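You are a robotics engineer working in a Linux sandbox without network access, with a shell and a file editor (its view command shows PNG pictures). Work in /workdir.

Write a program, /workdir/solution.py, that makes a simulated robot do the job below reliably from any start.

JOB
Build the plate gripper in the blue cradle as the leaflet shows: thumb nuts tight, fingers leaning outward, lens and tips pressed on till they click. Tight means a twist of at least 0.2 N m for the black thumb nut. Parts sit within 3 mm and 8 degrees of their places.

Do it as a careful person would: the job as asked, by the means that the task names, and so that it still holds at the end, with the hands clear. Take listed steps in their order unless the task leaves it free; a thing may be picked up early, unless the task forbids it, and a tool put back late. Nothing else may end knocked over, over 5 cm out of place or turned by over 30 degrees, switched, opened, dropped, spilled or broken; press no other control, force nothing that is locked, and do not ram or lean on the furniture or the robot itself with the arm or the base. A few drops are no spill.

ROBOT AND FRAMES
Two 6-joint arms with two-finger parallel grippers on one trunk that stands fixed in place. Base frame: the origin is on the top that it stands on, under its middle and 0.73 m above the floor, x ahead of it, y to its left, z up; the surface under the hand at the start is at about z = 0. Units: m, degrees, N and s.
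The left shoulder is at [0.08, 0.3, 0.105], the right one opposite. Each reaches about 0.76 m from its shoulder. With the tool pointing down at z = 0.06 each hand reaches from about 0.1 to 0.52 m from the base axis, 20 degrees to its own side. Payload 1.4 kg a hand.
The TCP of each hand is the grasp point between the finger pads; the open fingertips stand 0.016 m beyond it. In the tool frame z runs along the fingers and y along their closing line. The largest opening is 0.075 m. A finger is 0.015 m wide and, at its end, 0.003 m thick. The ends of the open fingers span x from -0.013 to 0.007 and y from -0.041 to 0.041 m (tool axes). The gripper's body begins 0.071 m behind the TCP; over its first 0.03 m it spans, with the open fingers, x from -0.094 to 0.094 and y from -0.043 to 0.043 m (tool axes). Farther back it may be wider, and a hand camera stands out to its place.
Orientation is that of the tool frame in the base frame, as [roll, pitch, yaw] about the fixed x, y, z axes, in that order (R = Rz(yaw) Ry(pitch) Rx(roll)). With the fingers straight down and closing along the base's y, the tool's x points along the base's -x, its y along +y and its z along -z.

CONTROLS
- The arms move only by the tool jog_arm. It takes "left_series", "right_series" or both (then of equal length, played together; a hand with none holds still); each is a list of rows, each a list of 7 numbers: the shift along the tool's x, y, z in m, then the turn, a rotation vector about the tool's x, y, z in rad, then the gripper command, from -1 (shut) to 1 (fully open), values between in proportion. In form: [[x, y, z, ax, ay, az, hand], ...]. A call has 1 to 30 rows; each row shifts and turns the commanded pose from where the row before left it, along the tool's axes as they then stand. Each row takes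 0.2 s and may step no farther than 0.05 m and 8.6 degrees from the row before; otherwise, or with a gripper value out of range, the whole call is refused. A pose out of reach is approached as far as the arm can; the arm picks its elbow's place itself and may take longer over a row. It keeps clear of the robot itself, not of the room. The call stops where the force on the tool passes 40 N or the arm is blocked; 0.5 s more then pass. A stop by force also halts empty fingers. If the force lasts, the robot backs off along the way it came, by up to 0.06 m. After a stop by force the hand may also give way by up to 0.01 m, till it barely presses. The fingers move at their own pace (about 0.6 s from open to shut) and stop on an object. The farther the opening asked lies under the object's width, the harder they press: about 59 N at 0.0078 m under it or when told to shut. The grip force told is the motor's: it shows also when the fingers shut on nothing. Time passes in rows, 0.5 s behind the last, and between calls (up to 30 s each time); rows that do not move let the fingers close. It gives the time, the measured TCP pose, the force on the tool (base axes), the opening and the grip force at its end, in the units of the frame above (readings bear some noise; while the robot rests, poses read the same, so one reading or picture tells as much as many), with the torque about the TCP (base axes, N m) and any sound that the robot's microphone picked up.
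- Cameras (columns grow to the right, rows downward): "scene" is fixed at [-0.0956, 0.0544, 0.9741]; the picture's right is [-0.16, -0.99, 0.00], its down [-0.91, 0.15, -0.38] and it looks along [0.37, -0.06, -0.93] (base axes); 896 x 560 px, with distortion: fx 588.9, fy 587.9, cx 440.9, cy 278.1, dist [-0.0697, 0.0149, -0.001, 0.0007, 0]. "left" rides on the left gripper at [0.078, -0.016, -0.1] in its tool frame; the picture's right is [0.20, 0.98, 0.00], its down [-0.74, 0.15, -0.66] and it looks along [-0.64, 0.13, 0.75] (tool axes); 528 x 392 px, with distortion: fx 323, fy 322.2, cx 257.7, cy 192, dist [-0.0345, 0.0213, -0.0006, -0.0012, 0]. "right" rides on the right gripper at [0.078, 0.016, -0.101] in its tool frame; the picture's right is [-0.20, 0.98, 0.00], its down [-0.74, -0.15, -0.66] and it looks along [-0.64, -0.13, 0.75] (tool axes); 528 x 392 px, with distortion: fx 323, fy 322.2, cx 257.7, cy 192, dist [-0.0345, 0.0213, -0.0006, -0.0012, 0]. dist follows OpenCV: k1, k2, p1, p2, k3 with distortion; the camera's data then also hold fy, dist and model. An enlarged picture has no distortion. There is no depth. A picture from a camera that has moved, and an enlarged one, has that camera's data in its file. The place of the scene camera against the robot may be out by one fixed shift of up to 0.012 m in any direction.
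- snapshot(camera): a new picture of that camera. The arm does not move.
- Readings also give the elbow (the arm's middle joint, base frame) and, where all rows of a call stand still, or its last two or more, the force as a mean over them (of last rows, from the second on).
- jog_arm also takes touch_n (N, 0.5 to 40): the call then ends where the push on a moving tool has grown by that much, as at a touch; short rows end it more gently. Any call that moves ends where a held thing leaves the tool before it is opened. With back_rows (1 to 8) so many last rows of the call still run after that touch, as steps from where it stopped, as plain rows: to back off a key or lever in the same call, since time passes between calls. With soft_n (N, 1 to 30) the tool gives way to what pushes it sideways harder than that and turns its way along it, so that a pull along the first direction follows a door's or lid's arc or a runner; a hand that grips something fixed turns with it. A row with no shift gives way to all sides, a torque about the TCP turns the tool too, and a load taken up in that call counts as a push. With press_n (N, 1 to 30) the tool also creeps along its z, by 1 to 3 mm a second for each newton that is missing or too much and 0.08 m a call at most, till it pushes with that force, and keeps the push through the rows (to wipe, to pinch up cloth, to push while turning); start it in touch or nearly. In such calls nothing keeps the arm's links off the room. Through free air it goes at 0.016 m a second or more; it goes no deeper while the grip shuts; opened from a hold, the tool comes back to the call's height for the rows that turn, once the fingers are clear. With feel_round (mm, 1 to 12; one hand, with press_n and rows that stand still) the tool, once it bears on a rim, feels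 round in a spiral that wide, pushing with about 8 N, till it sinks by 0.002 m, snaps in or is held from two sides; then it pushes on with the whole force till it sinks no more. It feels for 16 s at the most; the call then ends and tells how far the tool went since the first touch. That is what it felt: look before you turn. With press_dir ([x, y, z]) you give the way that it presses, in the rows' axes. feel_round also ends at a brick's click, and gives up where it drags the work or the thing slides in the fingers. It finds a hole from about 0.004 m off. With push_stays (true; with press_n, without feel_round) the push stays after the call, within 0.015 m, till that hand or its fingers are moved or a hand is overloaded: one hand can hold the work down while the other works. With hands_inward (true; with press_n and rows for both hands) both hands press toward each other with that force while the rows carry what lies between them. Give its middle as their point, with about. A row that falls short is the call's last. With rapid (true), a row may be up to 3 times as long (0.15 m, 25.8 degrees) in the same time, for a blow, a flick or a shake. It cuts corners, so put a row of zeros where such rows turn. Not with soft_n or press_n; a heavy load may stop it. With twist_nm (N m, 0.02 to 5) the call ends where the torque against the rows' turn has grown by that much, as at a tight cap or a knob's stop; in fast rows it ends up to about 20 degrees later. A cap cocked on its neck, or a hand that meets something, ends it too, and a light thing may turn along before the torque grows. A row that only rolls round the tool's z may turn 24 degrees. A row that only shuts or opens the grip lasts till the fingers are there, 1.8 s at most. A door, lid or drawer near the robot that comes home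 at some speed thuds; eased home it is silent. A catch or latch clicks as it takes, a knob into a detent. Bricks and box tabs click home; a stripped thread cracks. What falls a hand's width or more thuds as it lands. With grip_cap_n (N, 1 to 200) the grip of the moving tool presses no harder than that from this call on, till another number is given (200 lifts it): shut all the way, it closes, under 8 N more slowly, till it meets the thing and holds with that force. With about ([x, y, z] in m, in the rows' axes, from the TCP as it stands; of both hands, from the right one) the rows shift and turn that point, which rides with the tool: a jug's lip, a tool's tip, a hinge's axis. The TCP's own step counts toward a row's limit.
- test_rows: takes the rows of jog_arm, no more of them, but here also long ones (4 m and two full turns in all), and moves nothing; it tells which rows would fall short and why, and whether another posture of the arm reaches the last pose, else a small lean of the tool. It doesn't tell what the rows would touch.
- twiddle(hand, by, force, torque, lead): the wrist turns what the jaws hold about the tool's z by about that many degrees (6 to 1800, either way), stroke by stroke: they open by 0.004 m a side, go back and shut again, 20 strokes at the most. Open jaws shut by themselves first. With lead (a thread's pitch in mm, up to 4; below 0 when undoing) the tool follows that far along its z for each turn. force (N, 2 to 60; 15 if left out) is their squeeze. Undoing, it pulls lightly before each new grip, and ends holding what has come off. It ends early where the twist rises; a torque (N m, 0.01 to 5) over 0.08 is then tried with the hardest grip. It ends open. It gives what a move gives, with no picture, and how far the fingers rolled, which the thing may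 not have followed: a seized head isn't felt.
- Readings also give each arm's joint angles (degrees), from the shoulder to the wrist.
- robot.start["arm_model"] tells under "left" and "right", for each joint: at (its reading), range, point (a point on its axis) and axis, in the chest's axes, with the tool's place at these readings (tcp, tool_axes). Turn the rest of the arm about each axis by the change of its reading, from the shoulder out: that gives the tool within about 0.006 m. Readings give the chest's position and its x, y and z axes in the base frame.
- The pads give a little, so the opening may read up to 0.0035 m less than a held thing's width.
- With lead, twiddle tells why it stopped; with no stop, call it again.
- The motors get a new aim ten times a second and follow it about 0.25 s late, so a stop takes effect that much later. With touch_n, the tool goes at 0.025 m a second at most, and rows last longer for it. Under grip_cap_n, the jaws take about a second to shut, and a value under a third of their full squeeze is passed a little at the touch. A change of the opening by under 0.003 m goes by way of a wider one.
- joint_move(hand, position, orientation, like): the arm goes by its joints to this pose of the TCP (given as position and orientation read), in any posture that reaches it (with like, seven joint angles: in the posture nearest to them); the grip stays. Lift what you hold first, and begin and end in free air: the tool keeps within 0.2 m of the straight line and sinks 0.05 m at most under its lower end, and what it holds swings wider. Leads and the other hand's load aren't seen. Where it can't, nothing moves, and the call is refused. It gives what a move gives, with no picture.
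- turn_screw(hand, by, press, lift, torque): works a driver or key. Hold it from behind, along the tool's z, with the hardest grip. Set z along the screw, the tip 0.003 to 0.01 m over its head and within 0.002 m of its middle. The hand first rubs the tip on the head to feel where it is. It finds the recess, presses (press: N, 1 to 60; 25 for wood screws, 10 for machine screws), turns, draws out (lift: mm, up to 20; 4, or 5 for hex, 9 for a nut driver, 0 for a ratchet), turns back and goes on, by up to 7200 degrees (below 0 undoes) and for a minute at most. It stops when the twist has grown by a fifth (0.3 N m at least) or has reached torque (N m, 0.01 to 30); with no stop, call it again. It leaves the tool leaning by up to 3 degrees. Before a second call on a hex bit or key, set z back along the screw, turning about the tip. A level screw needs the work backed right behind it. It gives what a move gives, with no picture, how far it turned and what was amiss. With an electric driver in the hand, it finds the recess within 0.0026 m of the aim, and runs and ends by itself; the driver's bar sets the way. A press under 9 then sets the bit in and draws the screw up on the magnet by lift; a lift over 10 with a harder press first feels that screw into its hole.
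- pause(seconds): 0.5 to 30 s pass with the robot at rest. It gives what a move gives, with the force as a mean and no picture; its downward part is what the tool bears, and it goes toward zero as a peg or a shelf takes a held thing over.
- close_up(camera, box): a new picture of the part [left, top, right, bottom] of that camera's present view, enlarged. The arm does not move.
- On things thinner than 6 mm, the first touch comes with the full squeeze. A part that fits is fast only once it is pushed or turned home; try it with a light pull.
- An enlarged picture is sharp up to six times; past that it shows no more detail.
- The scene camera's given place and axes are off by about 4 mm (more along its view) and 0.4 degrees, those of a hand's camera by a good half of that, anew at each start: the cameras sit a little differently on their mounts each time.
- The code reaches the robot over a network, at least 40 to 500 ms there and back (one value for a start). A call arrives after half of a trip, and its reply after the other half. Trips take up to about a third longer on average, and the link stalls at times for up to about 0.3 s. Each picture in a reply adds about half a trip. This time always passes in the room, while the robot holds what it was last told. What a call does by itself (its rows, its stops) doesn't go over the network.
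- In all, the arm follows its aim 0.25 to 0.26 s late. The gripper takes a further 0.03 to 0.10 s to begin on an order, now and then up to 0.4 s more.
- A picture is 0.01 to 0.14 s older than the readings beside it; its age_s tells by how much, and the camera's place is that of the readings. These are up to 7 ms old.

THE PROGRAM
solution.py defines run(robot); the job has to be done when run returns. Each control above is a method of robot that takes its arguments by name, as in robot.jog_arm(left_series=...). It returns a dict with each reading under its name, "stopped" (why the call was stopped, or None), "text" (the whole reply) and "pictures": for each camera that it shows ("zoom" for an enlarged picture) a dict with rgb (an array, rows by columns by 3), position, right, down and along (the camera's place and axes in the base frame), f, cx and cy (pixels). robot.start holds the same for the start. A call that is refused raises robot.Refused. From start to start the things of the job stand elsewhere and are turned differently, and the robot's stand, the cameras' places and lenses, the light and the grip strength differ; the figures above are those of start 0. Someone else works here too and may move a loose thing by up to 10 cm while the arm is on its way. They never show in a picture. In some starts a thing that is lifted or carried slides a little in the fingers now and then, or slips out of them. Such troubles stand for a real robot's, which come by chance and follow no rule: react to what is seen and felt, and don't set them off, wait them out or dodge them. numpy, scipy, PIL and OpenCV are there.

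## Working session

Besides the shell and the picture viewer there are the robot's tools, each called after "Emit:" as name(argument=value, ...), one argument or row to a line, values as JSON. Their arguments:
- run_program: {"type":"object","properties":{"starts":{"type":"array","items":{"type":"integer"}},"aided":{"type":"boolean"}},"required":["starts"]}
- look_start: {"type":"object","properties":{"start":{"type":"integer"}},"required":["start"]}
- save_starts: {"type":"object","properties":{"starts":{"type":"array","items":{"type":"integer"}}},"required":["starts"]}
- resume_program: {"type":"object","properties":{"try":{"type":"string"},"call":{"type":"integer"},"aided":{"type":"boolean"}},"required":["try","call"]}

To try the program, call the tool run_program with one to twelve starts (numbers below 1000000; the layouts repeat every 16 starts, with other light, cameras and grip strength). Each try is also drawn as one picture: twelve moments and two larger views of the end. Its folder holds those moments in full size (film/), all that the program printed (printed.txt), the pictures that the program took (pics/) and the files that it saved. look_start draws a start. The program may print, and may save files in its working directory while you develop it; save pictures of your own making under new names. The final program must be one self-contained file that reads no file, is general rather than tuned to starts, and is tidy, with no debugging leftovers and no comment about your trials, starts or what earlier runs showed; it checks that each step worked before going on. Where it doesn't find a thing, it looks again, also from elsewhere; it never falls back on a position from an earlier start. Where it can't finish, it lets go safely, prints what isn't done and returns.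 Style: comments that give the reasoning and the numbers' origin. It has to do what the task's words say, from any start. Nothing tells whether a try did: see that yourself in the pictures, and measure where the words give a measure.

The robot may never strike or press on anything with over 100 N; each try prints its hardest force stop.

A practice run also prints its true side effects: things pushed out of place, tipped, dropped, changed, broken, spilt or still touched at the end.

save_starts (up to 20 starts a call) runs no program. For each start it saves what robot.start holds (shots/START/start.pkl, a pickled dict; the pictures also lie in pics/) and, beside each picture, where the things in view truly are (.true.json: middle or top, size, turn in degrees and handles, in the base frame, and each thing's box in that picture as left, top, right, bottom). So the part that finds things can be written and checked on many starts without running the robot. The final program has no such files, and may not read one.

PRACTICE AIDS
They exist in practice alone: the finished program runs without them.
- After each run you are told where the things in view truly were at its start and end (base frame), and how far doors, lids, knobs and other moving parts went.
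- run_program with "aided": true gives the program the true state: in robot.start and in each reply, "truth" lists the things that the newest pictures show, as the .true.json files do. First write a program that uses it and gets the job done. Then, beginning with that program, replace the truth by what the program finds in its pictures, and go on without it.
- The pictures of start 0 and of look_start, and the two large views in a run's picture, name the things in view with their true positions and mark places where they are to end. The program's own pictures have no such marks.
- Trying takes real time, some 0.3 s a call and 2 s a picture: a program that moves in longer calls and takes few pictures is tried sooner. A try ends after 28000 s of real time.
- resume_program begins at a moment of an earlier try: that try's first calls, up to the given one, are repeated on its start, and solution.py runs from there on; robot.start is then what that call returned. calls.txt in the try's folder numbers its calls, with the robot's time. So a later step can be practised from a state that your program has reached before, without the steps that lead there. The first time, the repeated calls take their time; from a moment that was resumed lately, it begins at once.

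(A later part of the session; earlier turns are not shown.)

```bash
cd /workdir; cut -c1-200 runs/018_start0/log.txt | head -120
```

```text
63 0 plan motor right (0, 16, 0) True 0.81 42.00 35.00
67 157 locate motor [-0.4   2.58  1.85  0.68 -0.18  0.08] 0.72
69 165     trim [ 1.19 -0.15 -5.07 -0.21  0.13 -0.06] [ 0.    0.61  0.   -0.24  0.36  0.  ]
70 167 at grasp [-0.75  0.48  0.87 -0.17 -0.21  0.12] [-0.5 -1.5  0.8]
71 168 gripped 27.90 28.00 59.10
72 168 in hand [ 1.55 -0.54  0.65  0.07 -0.57 -0.58] 0.64
76 178 load [-0.09 -0.12  0.09  0.14  0.09  0.18] 0.57 0.64
76 178   assembly [ 0.65  0.41 -0.41  0.1   0.16 -0.19] 0.75
76 178   off [-3.4  -4.92  2.71 -0.55  1.25  0.07]
76 178     trim [ 7.57 10.94 -2.09  0.61 -1.38 -0.05] [ 0.    0.55  0.   -1.29 -0.6   0.  ]
77 181     trim [ 2.8   0.95  0.98  0.3  -1.38 -0.2 ] [ 0.   -0.37  0.    0.    0.   -0.84]
78 183     trim [ 1.65  1.31  0.89  0.36 -1.26 -0.48] [ 0.   -0.37  0.    0.    0.   -0.3 ]
79 184     trim [ 0.49  1.77  0.85  0.28 -1.12 -0.69] [ 0.   -0.33  0.    0.   -0.14  0.  ]
80 186     trim [-0.39  0.25 -1.01 -0.19 -0.8  -0.64] [0.  0.  0.  0.  0.  0.2]
82 188 load [-0.07 -0.01 -0.01 -0.03  0.11  0.01] 0.58 0.64
82 188   assembly [ 0.31  0.66 -0.43  0.08  0.17 -0.13] 0.76
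82 188   off [ 0.18 -0.14  1.12  0.14  0.81  1.04]
83 190   dipped [-0.46 -0.54 13.11 -0.17  1.21  0.9 ] [-0.5  1.2  1.1] []
84 196   pressed [-0.02  1.75 -7.91 -0.45  0.92 -0.49] [ 1.1  0.3 -1.7] []
85 197   coned [ 0.35  2.6   4.07 -0.34  0.86 -0.48] [ 0.5 -0.6 -0.8] []
86 201   pressed [ 1.38  2.09  0.75  0.4  -0.19  0.2 ] [3.5 1.7 2.9] []
87 203   pushed [ 0.41  2.9  -0.35  0.55 -0.06  0.39] [0.13 0.07 1.25] []
91 207   inspect assembly [ 0.46  0.92 -0.42  0.07 -0.05 -0.02] 0.77
91 207   inspect [-0.57 -0.07  0.53  0.55  0.28  0.39] 0.60
91 207 plan housing left (0, 8, 0) False 0.01 66.00 59.00
95 219 locate housing [ 0.76 -0.3   0.37 -0.25 -0.04  0.01] 0.69
97 228     trim [ 0.29  0.59 -1.19 -0.11  0.04  0.11] [ 0.    0.24  0.   -0.14 -0.18  0.  ]
98 229     trim [-1.33  0.09 -0.2  -0.16  0.42  0.1 ] [ 0.    0.    0.    0.35  0.   -0.17]
99 231 at grasp [-0.02 -0.15  0.14  0.16  0.03 -0.07] [-1.3  0.3  0.1]
100 232 gripped 51.70 52.00 59.00
101 232 in hand [ 0.61 -0.12 -0.29 -0.09  0.21 -0.26] 0.63
103 240 load [-0.03 -0.    0.06 -0.03  0.14 -0.02] 0.67 0.63
106 247 plan housing left (0, 16, 0) True 0.68 66.00 59.00
109 250 locate housing [-0.35 -0.28  0.38  0.1  -0.13  0.21] 0.67
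111 258     trim [ 0.5   0.25 -1.85  0.24  0.1   0.29] [ 0.    0.39  0.   -0.14 -0.24 -0.23]
112 260     trim [-0.51 -0.06 -1.64  0.16  0.34 -0.  ] [0.   0.32 0.   0.   0.19 0.  ]
113 261     trim [ 0.76 -0.22  1.46 -0.47 -0.36  0.08] [ 0.   -0.32  0.    0.   -0.2   0.  ]
114 263 at grasp [-0.41  0.03 -0.57  0.22  0.04 -0.07] [ 0.5 -0.9 -0.2]
115 264 gripped 51.90 52.00 58.40
116 264 in hand [ 0.17  0.08  0.1  -0.12  0.02 -0.04] 0.65
118 269   aside [-0.43 -1.31  0.08 -0.15  0.47 -0.3 ] 0.59
120 273 load [-0.04 -0.04 -0.01 -0.01  0.1  -0.02] 0.65 0.65
120 273   assembly [-0.06 -1.26  0.09 -0.13  0.53 -0.3 ] 0.51
120 273   off [-1.12  4.28  8.58  1.57  1.23  0.21]
120 273     trim [ 1.   -3.8   0.75 -0.7  -0.55 -0.23] [ 0.   -0.29  0.   -0.85  0.36  0.12]
121 275     trim [ 2.32 -2.31  1.51 -0.56 -0.67  0.15] [ 0.   -0.58  0.   -0.66 -0.29  0.  ]
122 277     trim [ 0.43 -1.41  1.55 -0.49 -0.45 -0.03] [ 0.   -0.6   0.   -0.24  0.1   0.  ]
124 280     trim [-2.01 -3.75  3.57 -0.71 -0.24 -0.14] [ 0.   -0.62  0.    0.    0.48  0.  ]
125 282     trim [ 0.1  -2.69  3.5  -0.74 -0.18  0.21] [ 0.   -0.62  0.    0.    0.17  0.  ]
126 283     trim [-1.41 -3.15  3.38 -0.71 -0.23 -0.13] [ 0.   -0.58  0.    0.    0.37  0.  ]
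127 285     trim [-0.49 -2.19  3.42 -0.72 -0.29  0.28] [ 0.   -0.57  0.    0.    0.2   0.  ]
128 287     trim [-1.63 -3.26  3.43 -0.71 -0.32 -0.07] [ 0.   -0.59  0.    0.    0.4   0.  ]
129 288     trim [-0.96 -3.05  3.44 -0.73 -0.28  0.26] [ 0.   -0.6   0.    0.    0.31  0.  ]
130 290     trim [-2.11 -4.16  3.47 -0.73 -0.3  -0.09] [ 0.   -0.54  0.   -0.13  0.52  0.  ]
131 291     trim [ 0.2  -2.18  3.58 -0.63 -0.29  0.28] [ 0.   -0.61  0.    0.    0.12  0.  ]
132 293     trim [-1.05 -3.04  3.65 -0.6  -0.22  0.2 ] [ 0.   -0.62  0.    0.    0.32  0.  ]
133 294     trim [-1.85 -3.49  3.56 -0.62 -0.19 -0.17] [ 0.   -0.61  0.    0.    0.44  0.  ]
134 296     trim [ 0.84 -2.34  3.63 -0.63 -0.3   0.29] [ 0.   -0.57  0.   -0.13  0.   -0.15]
135 298     trim [ 1.25 -2.52  3.73 -0.65 -0.32  0.31] [ 0.   -0.58  0.   -0.16  0.   -0.11]
137 299 load [ 0.02 -0.2   0.06 -0.84 -0.15 -0.03] 0.65 0.65
137 299   assembly [-0.65 -1.2   0.06 -0.14  0.51 -0.29] 0.62
137 299   off [ 0.44  0.78 -4.59 -0.26  0.13 -0.02]
137 299     trim [-0.98 -1.73  3.53  0.29 -0.15  0.05] [ 0.   -0.53  0.    0.    0.22  0.  ]
138 304     trim [ 0.13 -1.28  3.54  0.3  -0.17  0.43] [ 0.   -0.55  0.    0.    0.   -0.19]
139 305     trim [-0.28 -2.18  3.68  0.29 -0.18 -0.22] [ 0.   -0.59  0.    0.    0.17  0.  ]
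140 307     trim [ 0.07 -2.01  3.7   0.29 -0.07 -0.29] [ 0.   -0.59  0.    0.    0.12  0.  ]
141 308     trim [-0.61 -2.22  3.77  0.31 -0.1  -0.27] [ 0.   -0.59  0.    0.    0.21  0.  ]
142 310     trim [ 0.45 -1.8   3.68  0.29 -0.2  -0.2 ] [ 0.   -0.59  0.    0.    0.    0.  ]
143 312     trim [-0.9  -2.59  3.78  0.29 -0.07 -0.3 ] [ 0.   -0.6   0.    0.    0.27  0.  ]
144 313     trim [-0.58 -2.33  3.78  0.29 -0.06 -0.3 ] [ 0.   -0.6   0.    0.    0.22  0.  ]
145 315     trim [-0.83 -2.58  3.7   0.29 -0.08 -0.29] [ 0.   -0.59  0.    0.    0.26  0.  ]
146 317     trim [-1.   -2.29  3.91  0.46 -0.05 -0.3 ] [ 0.   -0.6   0.    0.    0.26  0.  ]
147 318     trim [-1.88 -1.66  3.88  0.6   0.1  -0.4 ] [ 0.   -0.54  0.    0.    0.32  0.  ]
148 320     trim [-0.35 -1.61  3.29  0.55 -0.05  0.06] [ 0.   -0.5   0.    0.    0.14  0.  ]
150 321 load [ 0.06 -0.07 -0.05 -0.05 -0.   -0.01] 0.65 0.65
150 321   assembly [-0.86 -1.1  -0.04 -0.14  0.51 -0.28] 0.69
150 321   off [ 0.55  0.74 -4.12 -0.55  0.06 -0.04]
150 321     trim [-1.22 -1.66  3.17  0.61 -0.06  0.1 ] [ 0.   -0.47  0.    0.    0.22 -0.12]
151 324     trim [-1.44 -1.3   3.02  0.57 -0.05  0.11] [ 0.   -0.43  0.    0.    0.21 -0.15]
152 325     trim [-1.24 -1.65  2.94  0.58 -0.06 -0.21] [ 0.   -0.43  0.    0.    0.24  0.  ]
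153 327     trim [-1.42 -1.09  2.84  0.73 -0.05 -0.21] [ 0.   -0.39  0.    0.    0.23  0.  ]
154 329     trim [-2.13 -1.71  2.76  0.72 -0.04 -0.23] [ 0.   -0.39  0.    0.    0.35  0.  ]
155 330     trim [-1.03 -1.11  2.76  0.72 -0.02 -0.23] [ 0.   -0.39  0.    0.    0.18  0.  ]
156 332     trim [-0.93 -0.95  2.62  0.72 -0.07 -0.2 ] [ 0.   -0.36  0.    0.    0.16  0.  ]
157 333     trim [-0.41 -0.82  2.61  0.72 -0.06 -0.2 ] [ 0.   -0.37  0.    0.    0.    0.  ]
158 335     trim [ 0.04 -1.13  2.53  0.73 -0.06 -0.2 ] [ 0.   -0.38  0.    0.    0.    0.  ]
159 337     trim [ 1.07 -3.74  1.79  0.45 -0.31 -0.03] [ 0.   -0.25  0.   -0.3   0.12  0.  ]
160 338     trim [-3.52  7.18 -3.03  1.77  0.17  0.26] [0.   0.45 0.   0.69 0.   0.  ]
161 340     trim [ 4.02 -5.85  1.96 -0.14 -0.96  0.12] [ 0.   -0.28  0.   -0.62  0.    0.  ]
163 342 load [ 0.01 -0.02 -0.04 -0.03 -0.01 -0.01] 0.64 0.65
163 342   assembly [-0.87 -1.14  0.01 -0.14  0.51 -0.28] 0.58
163 342   off [-1.74  2.66 -2.52  0.11  0.73 -0.02]
163 342     trim [ 3.86 -5.91  1.94 -0.12 -0.81  0.06] [ 0.   -0.28  0.   -0.62  0.    0.  ]
164 344     trim [ 4.28 -5.15  1.87 -0.12 -0.81  0.07] [ 0.   -0.27  0.   -0.58 -0.16  0.  ]
165 346     trim [ 4.24 -5.69  1.86 -0.09 -0.86  0.1 ] [ 0.   -0.26  0.   -0.62 -0.12  0.  ]
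166 347     trim [ 0.22 -5.26  1.79 -0.15 -0.31 -0.29] [ 0.   -0.26  0.   -0.39  0.32  0.  ]
167 349     trim [-1.69 -6.69  1.71 -0.14 -0.32 -0.67] [ 0.   -0.24  0.   -0.42  0.64  0.  ]
168 350     trim [ 2.45 -4.43  1.77  0.07 -0.65 -0.06] [ 0.   -0.25  0.   -0.43  0.    0.  ]
169 352     trim [ 1.27 -2.    1.9   0.3  -0.55  0.21] [ 0.   -0.29  0.   -0.16  0.    0.  ]
170 354     trim [-1.01 -2.53  3.41  0.25 -0.04  0.24] [ 0.   -0.55  0.    0.    0.27  0.  ]
171 355     trim [-4.64 -2.85  4.87  0.26  0.06 -0.22] [ 0.   -0.76  0.    0.16  0.71  0.  ]
172 357     trim [-3.84 -3.52  4.79  0.14 -0.1  -0.15] [ 0.   -0.71  0.    0.    0.64 -0.15]
173 358     trim [-2.53 -2.61  4.69  0.14 -0.12 -0.51] [ 0.   -0.69  0.    0.    0.46  0.  ]
174 360     trim [-2.59 -2.57  4.65  0.25 -0.13 -0.51] [ 0.   -0.68  0.    0.    0.46  0.  ]
176 362 load [ 0.02 -0.    0.   -0.01 -0.05 -0.  ] 0.64 0.65
176 362   assembly [-1.27 -1.1   0.01 -0.14  0.5  -0.28] 0.66
176 362   off [ 1.08  0.56 -5.84 -0.34  0.06  0.05]
176 362     trim [-2.41 -1.24  4.49  0.38 -0.06 -0.13] [ 0.   -0.7   0.    0.17  0.35  0.  ]
177 364     trim [-3.82 -2.25  4.38  0.27 -0.07 -0.5 ] [ 0.   -0.68  0.    0.15  0.58  0.  ]
178 366     trim [-3.34 -1.39  4.4   0.43 -0.04 -0.5 ] [ 0.   -0.69  0.    0.2   0.47  0.  ]
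179 367     trim [-3.11 -2.07  4.26  0.38 -0.07 -0.5 ] [ 0.   -0.66  0.    0.13  0.49  0.  ]
180 369     trim [-2.21 -1.67  4.26  0.38 -0.07 -0.49] [ 0.   -0.66  0.    0.12  0.36  0.  ]
181 370     trim [-3.36 -2.39  4.19  0.38 -0.08 -0.5 ] [ 0.   -0.58  0.    0.    0.54  0.  ]
182 372     trim [-2.47 -1.86  4.1   0.37 -0.06 -0.13] [ 0.   -0.58  0.    0.    0.37 -0.15]
183 374     trim [-2.58 -2.3   4.03  0.37 -0.06 -0.36] [ 0.   -0.58  0.    0.    0.44  0.  ]
184 375     trim [-3.12 -2.19  3.94  0.37 -0.06 -0.37] [ 0.   -0.55  0.    0.    0.5   0.  ]
185 377     trim [-3.6  -2.25  3.94  0.48 -0.17 -0.32] [ 0.   -0.61  0.    0.12  0.55  0.  ]
186 378     trim [-2.35 -1.63  3.82  0.37 -0.16 -0.29] [ 0.   -0.53  0.    0.    0.37  0.  ]
187 380     trim [-3.34 -2.12  3.78  0.49 -0.17 -0.31] [ 0.   -0.52  0.    0.    0.49 -0.12]
189 383   dipped [ 1.69  0.84  4.89 -0.7  -0.01  0.12] [-0.1  0.3 -2.2] []
```

```bash
cd /workdir; ls; wc -l src/*.py dev/*; cat src/a_kin.py src/b_shape.py
```

```text
dev
pics
runs
shots
solution.py
src
start0
      156 src/a_kin.py
      111 src/b_shape.py
      190 src/c_vision.py
       54 src/d_parts.py
      285 src/e_arm.py
       73 src/f_table.py
       90 src/g_kinds.py
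      199 src/h_room.py
      218 src/i_survey.py
      102 src/j_plan.py
      185 src/k_hand.py
      160 src/l_build.py
        0 dev/__pycache__
      506 dev/cal0.pkl
       10 dev/cal0.py
       33 dev/cal1.py
        2 dev/cradles.pkl
        7 dev/d0.py
        7 dev/d1.py
        9 dev/d2.py
        9 dev/d3.py
       14 dev/dbg.py
        1 dev/fit_cover.pkl
        8 dev/fit_cradle.pkl
        1 dev/fit_disc.pkl
        0 dev/fit_finger.pkl
        2 dev/fit_housing.pkl
        0 dev/fit_lens.pkl
        2 dev/fit_motor.pkl
        0 dev/fit_nut.pkl
        4 dev/fit_slider.pkl
        2 dev/fit_tip.pkl
       45 dev/fitdims.py
       28 dev/g0.py
       10 dev/g1.py
       36 dev/g2.py
       11 dev/g3.py
       67 dev/hook.py
       20 dev/j0.py
        0 dev/jaw.pkl
       58 dev/k0.py
       20 dev/lay.py
       57 dev/m0.py
        9 dev/mont.py
        8 dev/ov.py
       34 dev/p0.py
       14 dev/plot.py
       45 dev/s0.py
       28 dev/s1.py
       16 dev/s2.py
       13 dev/shapes0.py
       20 dev/stub.sh
  1808104 dev/sv.pkl
       28 dev/t0.py
       13 dev/t1.py
        9 dev/t2.py
       16 dev/t3.py
       22 dev/t4.py
       12 dev/t5.py
      133 dev/v0.py
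  1811316 total
import functools
import itertools
import os

os.environ.setdefault("OPENBLAS_NUM_THREADS", "1")  # all matrices here are small

import cv2
import numpy as np
from scipy.spatial import ConvexHull
from scipy.spatial.transform import Rotation

MM = 1e-3
DEG = np.pi / 180
EX, EY, EZ = np.eye(3)
import hook  # build: skip
from hook import log, show, six  # build: skip


# ----------------------------------------------------------------------------
# Rigid motions (4 x 4 matrices; most helpers take whole stacks of them)
# ----------------------------------------------------------------------------

def unit(v):
    return v / np.maximum(np.linalg.norm(v, axis=-1, keepdims=True), 1e-12)


def rot(vector):
    return cv2.Rodrigues(np.asarray(vector, float))[0]


def rotvec(R):
    return Rotation.from_matrix(R).as_rotvec()


def spin(axis, angle):
    """Rotation matrices about coordinate axis 0, 1 or 2."""
    R = np.zeros(np.shape(angle) + (3, 3))
    i, j = (axis + 1) % 3, (axis + 2) % 3
    R[..., axis, axis] = 1
    R[..., i, i] = R[..., j, j] = np.cos(angle)
    R[..., j, i] = np.sin(angle)
    R[..., i, j] = -R[..., j, i]
    return R


def pose(R=np.eye(3), p=(0, 0, 0)):
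    T = np.zeros(np.broadcast_shapes(np.shape(R)[:-2], np.shape(p)[:-1]) + (4, 4))
    T[..., :3, :3], T[..., :3, 3], T[..., 3, 3] = R, p, 1
    return T


def flat(x, y, yaw, z=0.0):
    return pose(spin(2, yaw), np.stack(np.broadcast_arrays(x, y, z), -1))


def inv(T):
    R = np.swapaxes(T[..., :3, :3], -1, -2)
    return pose(R, -(R @ T[..., :3, 3:])[..., 0])


def move(T, X):
    return X @ np.swapaxes(T[..., :3, :3], -1, -2) + (T[..., None, :3, 3] if T.ndim > 2 else T[:3, 3])


def shifted(T, d):
    return pose(p=d) @ T


def nudge(T, origin, x):
    """T shifted by x[:3] and turned by x[3:] about origin."""
    R = rot(x[3:])
    return pose(R, origin - R @ origin + x[:3]) @ T


def gap(A, B):
    """Shift and turn that lead from pose A to pose B, in the axes they are given in."""
    return np.r_[B[:3, 3] - A[:3, 3], rotvec(B[:3, :3] @ A[:3, :3].T)]


def blend(A, B, t):
    return nudge(A, A[:3, 3], gap(A, B) * t)


def yaw_of(T):
    return np.arctan2(T[..., 1, 0], T[..., 0, 0])


def wrap(angle):
    return (angle + np.pi) % (2 * np.pi) - np.pi


# ----------------------------------------------------------------------------
# Kinematics. The lengths are those of robot.start["arm_model"]. The joints are
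# yaw, three pitches, wrist swing and roll; the TCP lies 44 mm off the roll axis.
# ----------------------------------------------------------------------------

SHOULDER = np.array([0.02, 0.0, 0.105])
UPPER_ARM = np.array([0.0, 0.0, 0.26403])
FOREARM = np.array([-0.060, 0.0, 0.245])
WRIST = np.array([0.0, 0.0, 0.074])
TOOL = np.array([0.044, 0.0, 0.1663])
BASES = {"left": np.array([0.06, 0.3, 0.0]), "right": np.array([0.06, -0.3, 0.0])}
LIMITS = np.array([[-148, 148], [-88, 118], [2, 175], [-88, 88], [-88, 88], [-118, 118]]) * DEG


def chain(base, q):
    """Tool pose, and a point on and the direction of each joint's axis."""
    q = np.moveaxis(np.asarray(q, float), -1, 0)
    R1 = spin(2, q[0])
    R2, R3, R4 = (R1 @ spin(1, a) for a in np.cumsum(q[1:4], 0))
    R6 = R4 @ spin(0, q[4]) @ spin(2, q[5])
    p2 = base + R1 @ SHOULDER
    p3 = p2 + R2 @ UPPER_ARM
    p4 = p3 + R3 @ FOREARM
    p5 = p4 + R4 @ WRIST
    points = np.stack([base + 0 * p2, p2, p3, p4, p5, p5], -2)
    axes = np.stack([R1[..., 2], R1[..., 1], R1[..., 1], R1[..., 1], R4[..., 0], R6[..., 2]], -2)
    return pose(R6, p5 + R6 @ TOOL), points, axes


def forward(base, q):
    return chain(base, q)[0]


def jacobian(base, q, point):
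    _, points, axes = chain(base, q)
    return np.vstack([np.cross(axes, point - points).T, axes.T])


def inverse(base, T):
    """Joint angles for tool poses, elbow up; NaN beyond the stretched arm."""
    R = T[..., :3, :3]
    w = T[..., :3, 3] - R @ TOOL - base
    q1 = np.arctan2(w[..., 1], w[..., 0])
    R = spin(2, -q1) @ R
    pitch = np.arctan2(R[..., 0, 2], R[..., 2, 2]) % (2 * np.pi)
    q5 = -np.arcsin(np.clip(R[..., 1, 2], -1, 1))
    q6 = np.arctan2(R[..., 1, 0], R[..., 1, 1])
    r = np.hypot(w[..., 0], w[..., 1]) - SHOULDER[0] - WRIST[2] * np.sin(pitch)
    z = w[..., 2] - SHOULDER[2] - WRIST[2] * np.cos(pitch)
    a, b = UPPER_ARM[2], np.linalg.norm(FOREARM)
    c = (r * r + z * z - a * a - b * b) / (2 * a * b)
    bend = np.arccos(np.where(np.abs(c) <= 1, c, np.nan))
    q2 = np.arctan2(r, z) - np.arctan2(b * np.sin(bend), a + b * np.cos(bend))
    q3 = bend - np.arctan2(FOREARM[0], FOREARM[2])
    return np.stack([q1, q2, q3, pitch - q2 - q3, q5, q6], -1)


def read_pose(reply, hand):
    R = Rotation.from_euler("xyz", reply[hand + "_orientation"], degrees=True)
    return pose(R.as_matrix(), reply[hand + "_position"])


def camera_pose(picture):
    u, _, v = np.linalg.svd(np.array([picture[k] for k in ("right", "down", "along")]).T)
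    return pose(u @ v, picture["position"])
from a_kin import *  # build: skip


# ----------------------------------------------------------------------------
# Shapes. A shape is a list of lofts: convex cross-sections stacked along z,
# solid (+1) or cut away (-1), with edges rounded by some radius. All in mm.
# ----------------------------------------------------------------------------

def rect(x, y, sx, sy, z, r=0):
    arc = np.arange(5) * 22.5 if r else [0]
    return np.array([[x + a * (sx / 2 - r) + r * np.cos((90 * k + t) * DEG),
                      y + b * (sy / 2 - r) + r * np.sin((90 * k + t) * DEG), z]
                     for k, (a, b) in enumerate(((1, 1), (-1, 1), (-1, -1), (1, -1))) for t in arc])


def lathe(profile, x=0, y=0, sign=1, rho=0):
    """A round loft from (diameter, height) pairs."""
    n = 32 if max(d for d, _ in profile) > 10.7 else 16
    t = np.arange(n) * 2 * np.pi / n
    circle = np.c_[np.cos(t), np.sin(t), 0 * t] * (1 + (np.pi / n) ** 2 / 3) / 2  # same mean radius
    return [circle * d + [x, y, z] for d, z in profile], sign, rho


def box(x, sx, sy, z0, z1, r=0, chamfer=0, rho=0, y=0):
    top = [rect(x, y, sx - 2 * chamfer, sy - 2 * chamfer, z1, r)] if chamfer else []
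    return [rect(x, y, sx, sy, z0, r), rect(x, y, sx, sy, z1 - chamfer, r)] + top, 1, rho


def peg(x, d, z0, z1, chamfer=0, rho=0, y=0):
    top = [(d - 2 * chamfer, z1)] if chamfer else []
    return lathe([(d, z0), (d, z1 - chamfer)] + top, x, y, 1, rho)


def slot(x, sx, sy, z0, z1, chamfer=0):
    return box(x, sx, sy, z0, z1, 0, chamfer)[0][:2] + (
        [rect(x, 0, sx + 2 * chamfer, sy + 2 * chamfer, z1)] if chamfer else []), -1, 0


def bore(x, d, z0, z1, chamfer):
    return lathe([(d, z0), (d, z1 - chamfer), (d + 2 * chamfer, z1)], x, sign=-1)


class Shape:
    """Points along a shape's edges, and the planes that bound its convex pieces."""

    def __init__(self, lofts, spacing, counts=None):
        edges, planes, signs, self.first, self.solids, self.lofts = [], [], [], [], [], lofts
        for sections, sign, rho in lofts:
            S = np.array(sections) * MM
            after = np.roll(S, -1, 1)
            N = unit(np.cross(after[1:] - S[:-1], S[1:] - after[:-1]))
            up = np.tile(EZ, (S.shape[1], 1))
            radius = np.full(len(up), rho * MM)
            for i in range(len(S)):
                below = sign * (N[i - 1] if i else -up)
                edges.append(np.c_[S[i], after[i], below, sign * N[i] if i < len(N) else up, radius])
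            for i, n in enumerate(N):
                edges.append(np.c_[S[i], S[i + 1], sign * np.roll(n, 1, 0), sign * n, radius])
                self.first.append(sum(map(len, planes)))
                signs.append(sign)
                caps = [[0, 0, -1, -S[i, 0, 2]], [0, 0, 1, S[i + 1, 0, 2]]]
                planes.append(np.r_[np.c_[n, (n * S[i]).sum(1)], caps])
                if sign > 0:
                    self.solids.append(np.r_[S[i], S[i + 1]])
        self.planes, self.signs = np.concatenate(planes).astype(np.float32), np.array(signs, np.float32)
        E = np.concatenate(edges)
        length = np.linalg.norm(E[:, 3:6] - E[:, :3], axis=1) / (spacing * MM)
        self.counts = np.maximum(1, np.round(length)).astype(int) if counts is None else counts
        t = np.concatenate([(np.arange(c) + .5) / c for c in self.counts])
        self.share = np.repeat(length / self.counts, self.counts)
        E = np.repeat(E, self.counts, 0)
        self.P = E[:, :3] + t[:, None] * (E[:, 3:6] - E[:, :3])
        self.D, self.N1, self.N2, self.rho = unit(E[:, 3:6] - E[:, :3]), E[:, 6:9], E[:, 9:12], E[:, 12]
        self.cos = (self.N1 * self.N2).sum(1)
        self.crease = self.cos < .89  # facets of a round face meet at under 27 degrees
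        self.corners = np.concatenate(self.solids)
        self.centre = (self.corners.min(0) + self.corners.max(0)) / 2
        self.radius = np.linalg.norm(self.corners - self.centre, axis=1).max()

    def thickness(self, X, eye):
        """How much material lies between the points X and the eye."""
        n, d = self.planes[:, :3], self.planes[:, 3]
        a = X.astype(np.float32) @ n.T - d
        slope = a - (n @ eye.astype(np.float32) - d)
        slope[np.abs(slope) < 1e-9] = 1e-9
        t = a / slope
        enter = np.maximum.reduceat(np.where(slope > 0, t, 0), self.first, 1).clip(0, 1)
        leave = np.minimum.reduceat(np.where(slope > 0, 1, t), self.first, 1).clip(0, 1)
        return np.maximum(leave - enter, 0) @ self.signs * np.linalg.norm(X - eye, axis=1)

    def hides(self, X, eye):
        ray = unit(X - eye)
        i = np.flatnonzero(np.linalg.norm(np.cross(self.centre - eye, ray), axis=1) < self.radius)
        hidden = np.zeros(len(X), bool)
        if len(i):
            hidden[i] = self.thickness(X[i], eye) > .3 * MM
        return hidden

    def visible(self, eye):
        """The edge points seen from the eye, and which of them are on an outline."""
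        front1, front2 = ((N * (eye - self.P)).sum(1) > 0 for N in (self.N1, self.N2))
        i = np.flatnonzero(np.where(self.crease, front1 | front2, front1 ^ front2))
        i = i[self.thickness(self.P[i] + unit(self.N1[i] + self.N2[i]) * .1 * MM, eye) < .15 * MM]
        return i, (front1 ^ front2)[i]

    def points(self, eye, i):
        """Where those edge points show, given the rounding of the edges."""
        v, N1, N2 = unit(eye - self.P[i]), self.N1[i], self.N2[i]
        f1, f2 = (N1 * v).sum(1)[:, None], (N2 * v).sum(1)[:, None]
        n = np.where(f1 * f2 < 0, np.abs(f2) * N1 + np.abs(f1) * N2, N1 + N2)
        return self.P[i] + self.rho[i, None] * (unit(n) - (N1 + N2) / np.maximum(1 + self.cos[i, None], .3))wc: dev/__pycache__: Is a directory
```

```bash
cd /workdir; cat src/c_vision.py src/d_parts.py
```

```text
from b_shape import *  # build: skip


# ----------------------------------------------------------------------------
# Seeing: a shape is laid over a picture and moved till its edges lie on the
# picture's edges. Logarithms of the colours make that independent of the light.
# ----------------------------------------------------------------------------

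OPPONENT = np.array([[.33, .8, -.45], [.34, -.8, -.45], [.33, 0, .9]], np.float32)


class View:
    """A picture without distortion, the camera's pose and the things that block its sight."""

    def __init__(self, picture, camera, hiders=()):
        self.rgb, self.f = picture["rgb"], picture["f"]
        self.c = np.array([picture["cx"], picture["cy"]], float)
        self.F = np.log(self.rgb.astype(np.float32) + 25) @ OPPONENT
        self.cache = {}
        self.place(camera, hiders)

    def place(self, camera, hiders):
        self.camera, self.hiders = camera, list(hiders)
        self.eye, self.to_camera = camera[:3, 3], inv(camera)

    def px(self, X):
        X = move(self.to_camera, X)
        return X[..., :2] / np.maximum(X[..., 2:], 1e-3) * self.f + self.c

    def ray(self, u):
        d = (np.asarray(u, float) - self.c) / self.f
        return np.concatenate([d, np.ones_like(d[..., :1])], -1) @ self.camera[:3, :3].T

    def ground(self, u, z=0.0):
        d = self.ray(u)
        return self.eye + d * (z - self.eye[2]) / np.minimum(d[..., 2:], -1e-3)

    def shows(self, X, hiders=()):
        u = self.px(X)
        ok = ((u > 2) & (u < np.array(self.rgb.shape[1::-1]) - 3)).all(1)
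        for shape, T in self.hiders + list(hiders):
            i, back = np.flatnonzero(ok), inv(T)
            ok[i] = ~shape.hides(move(back, X[i]), move(back, self.eye))
        return ok

    def mask(self, things, grow=0):
        """The pixels that the (shape, pose) pairs cover."""
        mask = np.zeros(self.rgb.shape[:2], np.uint8)
        for shape, T in things:
            for solid in shape.solids:
                X = move(T, solid)
                ahead = move(self.to_camera, X)[:, 2] > .005
                if ahead.sum() > 2:
                    u = np.round(self.px(X[ahead])).clip(-2e4, 2e4).astype(np.int32)
                    cv2.fillConvexPoly(mask, cv2.convexHull(u), 1)
        change = cv2.dilate if grow > 0 else cv2.erode
        return change(mask, np.ones((2 * abs(grow) + 1,) * 2, np.uint8)) > 0

    def gradient(self, blur):
        if blur not in self.cache:
            F = cv2.GaussianBlur(self.F, (0, 0), blur)
            k = np.sqrt(blur * blur + .6) * 2.5 / 8  # a sharp step then reads as its height
            self.cache[blur] = [cv2.Sobel(F, cv2.CV_32F, a, 1 - a, scale=k) for a in (1, 0)]
        return self.cache[blur]

    def peaks(self, u, n, reach, blur):
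        """Offsets and strengths (0 to 1) of the edges along the normals n through the pixels u."""
        k = np.arange(-reach - 1, reach + 2)
        where = (u[:, None] + k[None, :, None] * n[:, None]).astype(np.float32)
        gx, gy = (cv2.remap(g, where, None, cv2.INTER_LINEAR) for g in self.gradient(blur))
        nx, ny = n.astype(np.float32).T[:, :, None, None]
        across, along = ((gx * nx + gy * ny) ** 2).sum(2), ((gx * ny - gy * nx) ** 2).sum(2)
        g = np.sqrt(across)
        left, mid, right = g[:, :-2], g[:, 1:-1], g[:, 2:]
        top = (mid >= left) & (mid > right)
        offset = k[1:-1] + np.where(top, .5 * (left - right) / np.minimum(left - 2 * mid + right, -1e-9), 0)
        aligned = (across / (across + along + 1e-9))[:, 1:-1] ** 6
        return offset, top * mid * mid / (mid * mid + .06 ** 2) * aligned  # 6 % contrast counts half

    def responses(self, step):
        """Blurred edge strength for eight directions, on a grid of so many pixels."""
        if ("responses", step) not in self.cache:
            gx, gy = self.gradient(1.3)
            xx, xy, yy = (gx * gx).sum(2), (gx * gy).sum(2), (gy * gy).sum(2)
            maps = []
            for a in np.arange(8) * np.pi / 8:
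                p = (xx * np.cos(a) ** 2 + xy * np.sin(2 * a) + yy * np.sin(a) ** 2).astype(np.float32)
                p = cv2.dilate(p / (p + .08 ** 2) * (p / (xx + yy + 1e-9)) ** 3, np.ones((3, 3)))
                maps.append(cv2.GaussianBlur(p, (0, 0), .6 * step)[::step, ::step])
            self.cache["responses", step] = np.array(maps)
        return self.cache["responses", step]


class Edges:
    """The edge points of a shape that a view shows, and how they move with the shape."""

    def __init__(self, view, shape, T, hiders=()):
        eye = move(inv(T), view.eye)
        i, outline = shape.visible(eye)
        X = move(T, shape.points(eye, i))
        ok = view.shows(X, hiders)
        self.seen = shape.share[i[ok]].sum() / max(shape.share[i].sum(), 1e-9)
        self.i, self.outline, self.X = i[ok], outline[ok], X[ok]
        Y = move(view.to_camera, self.X)
        D = shape.D[self.i] @ (view.to_camera @ T)[:3, :3].T
        t = D[:, :2] - Y[:, :2] / Y[:, 2:] * D[:, 2:]
        self.weight = np.minimum(np.linalg.norm(t, axis=1) * shape.share[self.i], 1.3)
        self.u, self.n = view.px(self.X), unit(t)[:, ::-1] * [-1, 1]
        g = np.c_[self.n, -(self.n * Y[:, :2]).sum(1) / Y[:, 2]] * view.f / Y[:, 2:]
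        self.g = g @ view.camera[:3, :3].T  # pixels across the edge for each metre of shift

    def jacobian(self, origin):
        return np.c_[self.g, np.cross(self.X - origin, self.g)]


def loose(xy, z, tilt, yaw):
    """Information matrix of a pose that is known within so many mm and degrees."""
    return np.diag(1 / np.array([xy * MM, xy * MM, z * MM, tilt * DEG, tilt * DEG, yaw * DEG]) ** 2)


def fit(views, body, T, prior, widths=(5, 3, 2, 1.3, .9), hiders=(), anchor=None):
    """Pose, score (share of edges found, 0 to 1) and information matrix of the best fit.

    The body is a shape, or a list of shapes with their poses in it. Each edge
    point is drawn to the picture's edges within a width that shrinks from round
    to round; the prior holds the pose near the anchor.
    """
    anchor = T if anchor is None else anchor
    members = body if isinstance(body, list) else [(body, np.eye(4))]
    for width in widths:
        origin, sets, placed = T[:3, 3], [], [(shape, T @ offset) for shape, offset in members]
        for view, member in itertools.product(views, placed):
            e = Edges(view, *member, list(hiders) + [m for m in placed if m is not member])
            if len(e.i):
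                found = view.peaks(e.u, e.n, int(2.5 * width + 2), .7 if width < 2.5 else 1.3)
                sets.append((e.jacobian(origin), e.weight, *found))
        if sum(len(s[0]) for s in sets) < 8:
            return T, 0.0, np.zeros((6, 6))
        J, weight, offset, strength = map(np.concatenate, zip(*sets))
        away, x = gap(anchor, T), np.zeros(6)
        for _ in range(6):
            pull = strength * np.exp(-.5 * ((offset - (J @ x)[:, None]) / width) ** 2)
            total = pull.sum(1)
            w = total / (total + .15) * weight * .25 / width ** 2  # neighbours err alike: four count as one
            H = (J.T * w) @ J
            x = np.linalg.solve(H + prior, J.T @ (w * (pull * offset).sum(1) / (total + 1e-9)) - prior @ away)
        T = nudge(T, origin, x)
    hit = (strength * np.exp(-.5 * (offset - (J @ x)[:, None]) ** 2)).max(1)
    return T, hit @ weight / weight.sum(), H


def slide(view, shape, T, reach, hiders=(), step=3):
    """Best shift of a shape across the picture within reach pixels: the shift and its score."""
    e = Edges(view, shape, T, hiders)
    if len(e.i) < 8:
        return np.zeros(2), 0.0
    maps, r = view.responses(step), int(reach // step) + 1
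    padded = view.cache.get(("padded", step, r))
    if padded is None:
        padded = view.cache["padded", step, r] = np.pad(maps, ((0, 0), (r, r + 1), (r, r + 1)))
    windows = np.lib.stride_tricks.sliding_window_view(padded, (2 * r + 1,) * 2, (1, 2))
    direction = np.round(np.arctan2(e.n[:, 1], e.n[:, 0]) / np.pi * 8).astype(int) % 8
    x, y = np.round(e.u / step).astype(int).T
    weight = (e.weight * (1 + e.outline)).astype(np.float32)
    score = np.tensordot(weight / weight.sum(), windows[direction, y, x], 1)
    y, x = np.unravel_index(score.argmax(), score.shape)
    return step * np.array([x - r, y - r]), float(score.max())


def slid(view, shape, T, shift):
    """The pose moved level by that shift in the picture."""
    centre = move(T, shape.centre)
    return shifted(T, view.ground(view.px(centre) + shift, centre[2]) - centre)


def span(view, shape, T):
    """The shape's size in the picture, in pixels."""
    return 2 * shape.radius * view.f / np.linalg.norm(move(T, shape.centre) - view.eye)


def search(view, shape, poses, reach, prior, hiders=(), keep=3):
    """The best fit that starts from any of the poses, shifted by up to reach metres."""
    size = span(view, shape, poses[0])
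    step = int(np.clip(min(size, size * .045 / shape.radius) / 36, 2, 7))
    pixels = size * reach / (2 * shape.radius)
    trials = [(*slide(view, shape, T, pixels, hiders, step), T) for T in poses]
    trials.sort(key=lambda trial: -trial[1])
    widths = [w for w in (8, 5, 3, 2, 1.3, .9) if w < 1.7 * step]
    fits = [fit([view], shape, slid(view, shape, T, shift), prior, widths, hiders) for shift, _, T in trials[:keep]]
    return max(fits, key=lambda f: f[1])
from c_vision import *  # build: skip


# ----------------------------------------------------------------------------
# The things of the job, measured in close-ups (mm; origin in the middle of the
# underside, x along the long side). Undersides are drawn 0.4 mm high, since
# their rounded edge shows there.
# ----------------------------------------------------------------------------

FOOT = .4
BOTH = (1, -1)

CRADLE = Shape(
    [box(0, 200, 70, FOOT, 8, 5, rho=.6), box(0, 60, 44, 8, 22, 1.5, rho=.5), slot(0, 44.8, 28.8, 8.5, 22, 1.4)]
    + [box(67 * s, 25.9, 39.8, 8, 42.1, rho=.6) for s in BOTH] + [peg(60 * s, 5.9, 42.1, 49.2, 1.1) for s in BOTH]
    + [peg(91 * s, 8.6, 8, 9.5, y=25 * t) for s in BOTH for t in BOTH], 2.5)

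SHAPES = {
    "motor": Shape(
        [box(0, 44, 28, z0, z1, rho=.8) for z0, z1 in ((FOOT, 6.1), (6.1, 27.3), (27.3, 34))]
        + [peg(0, 15.9, 34, 39.4, 1.2), box(0, 9, 5, 39.4, 50.2, chamfer=1.05)], 1.2),
    "housing": Shape(
        [box(0, 180, 52, FOOT, 24.4, 4, rho=.6), slot(0, 132, 43.8, 17, 24.4), slot(0, 132, 35.6, 7.9, 17),
         bore(0, 16.9, FOOT, 7.9, 1)] + [peg(78 * s, 5.6, 24.4, 40.2, 1) for s in BOTH]
        + [bore(60 * s, 6.9, FOOT, 7.9, 1) for s in BOTH], 2.5),
    "disc": Shape(
        [peg(0, 32, FOOT, 8, rho=.4), slot(0, 9.7, 5.7, FOOT, 8, .8)]
        + [peg(11.5 * s, 5, 8, 15.2, 1) for s in BOTH], .8),
    "slider": Shape(
        [box(0, 42, 42.6, FOOT, 7, 2, rho=.5), slot(-12, 6, 24, FOOT, 7, .95),
         box(9, 14, 16, 7, 22, chamfer=.8), box(9, 8, 12, 22, 34, chamfer=1.2)], 1),
    "cover": Shape(
        [box(0, 180, 52, FOOT, 6, 4, rho=.6), peg(0, 22, 6, 19.8), peg(0, 14, 19.8, 27.1, 1)]
        + [slot(29 * s, 24.9, 17.4, FOOT, 6, 1) for s in BOTH] + [bore(78 * s, 6.7, FOOT, 6, 1) for s in BOTH], 2),
    "nut": Shape([peg(0, 14, FOOT, 4), peg(0, 24, 4.2, 16, rho=.3), bore(0, 6.5, FOOT, 16, .75)], .8),
    "lens": Shape(
        [peg(0, 22, FOOT, 9.2), lathe([(22, 9.2), (22, 11.4), (20.9, 13), (18.4, 14.9), (13, 16.4), (6, 17)])], .8),
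    "finger": Shape(
        [box(0, 24, 24, FOOT, 13, 2, rho=.4), box(0, 24, 24, 13, 17, 2, rho=.7),
         ([rect(0, 0, 15.7, 13.9, 17), rect(11.33, 0, 17.34, 13.9, 40.6), rect(14, 0, 12, 13.9, 52.6)], 1, .8),
         peg(14, 7.9, 52.6, 63.9, 1.2)], 1),
    "tip": Shape([peg(0, 17, FOOT, 12.5), lathe([(17, 12.5), (17, 15), (12, 17.6)])], .8),
}

# One jaw in the tool frame: z, then the span along x, then inner and outer face beyond half the opening.
JAW = [(-68, -94, 7, 3.6, 31), (-54.8, -66, 7, 3, 25), (-14.1, -29.9, 6.8, 1.1, 7.8), (12.7, -6, 6.7, -.15, 3)]


@functools.lru_cache(64)
def jaws(width, rails=False):
    """The gripper at an opening; the rails are what else of it the hand's camera sees."""
    lofts = [([rect((x0 + x1) / 2, s * (width / MM + y0 + y1) / 2, x1 - x0, y1 - y0, z)
               for z, x0, x1, y0, y1 in JAW[0 if rails else 1:]], 1, 0) for s in BOTH]
    return Shape(lofts + [box(-42, 104, 150, -100, -61)] * rails, 50 if rails else 1)
```

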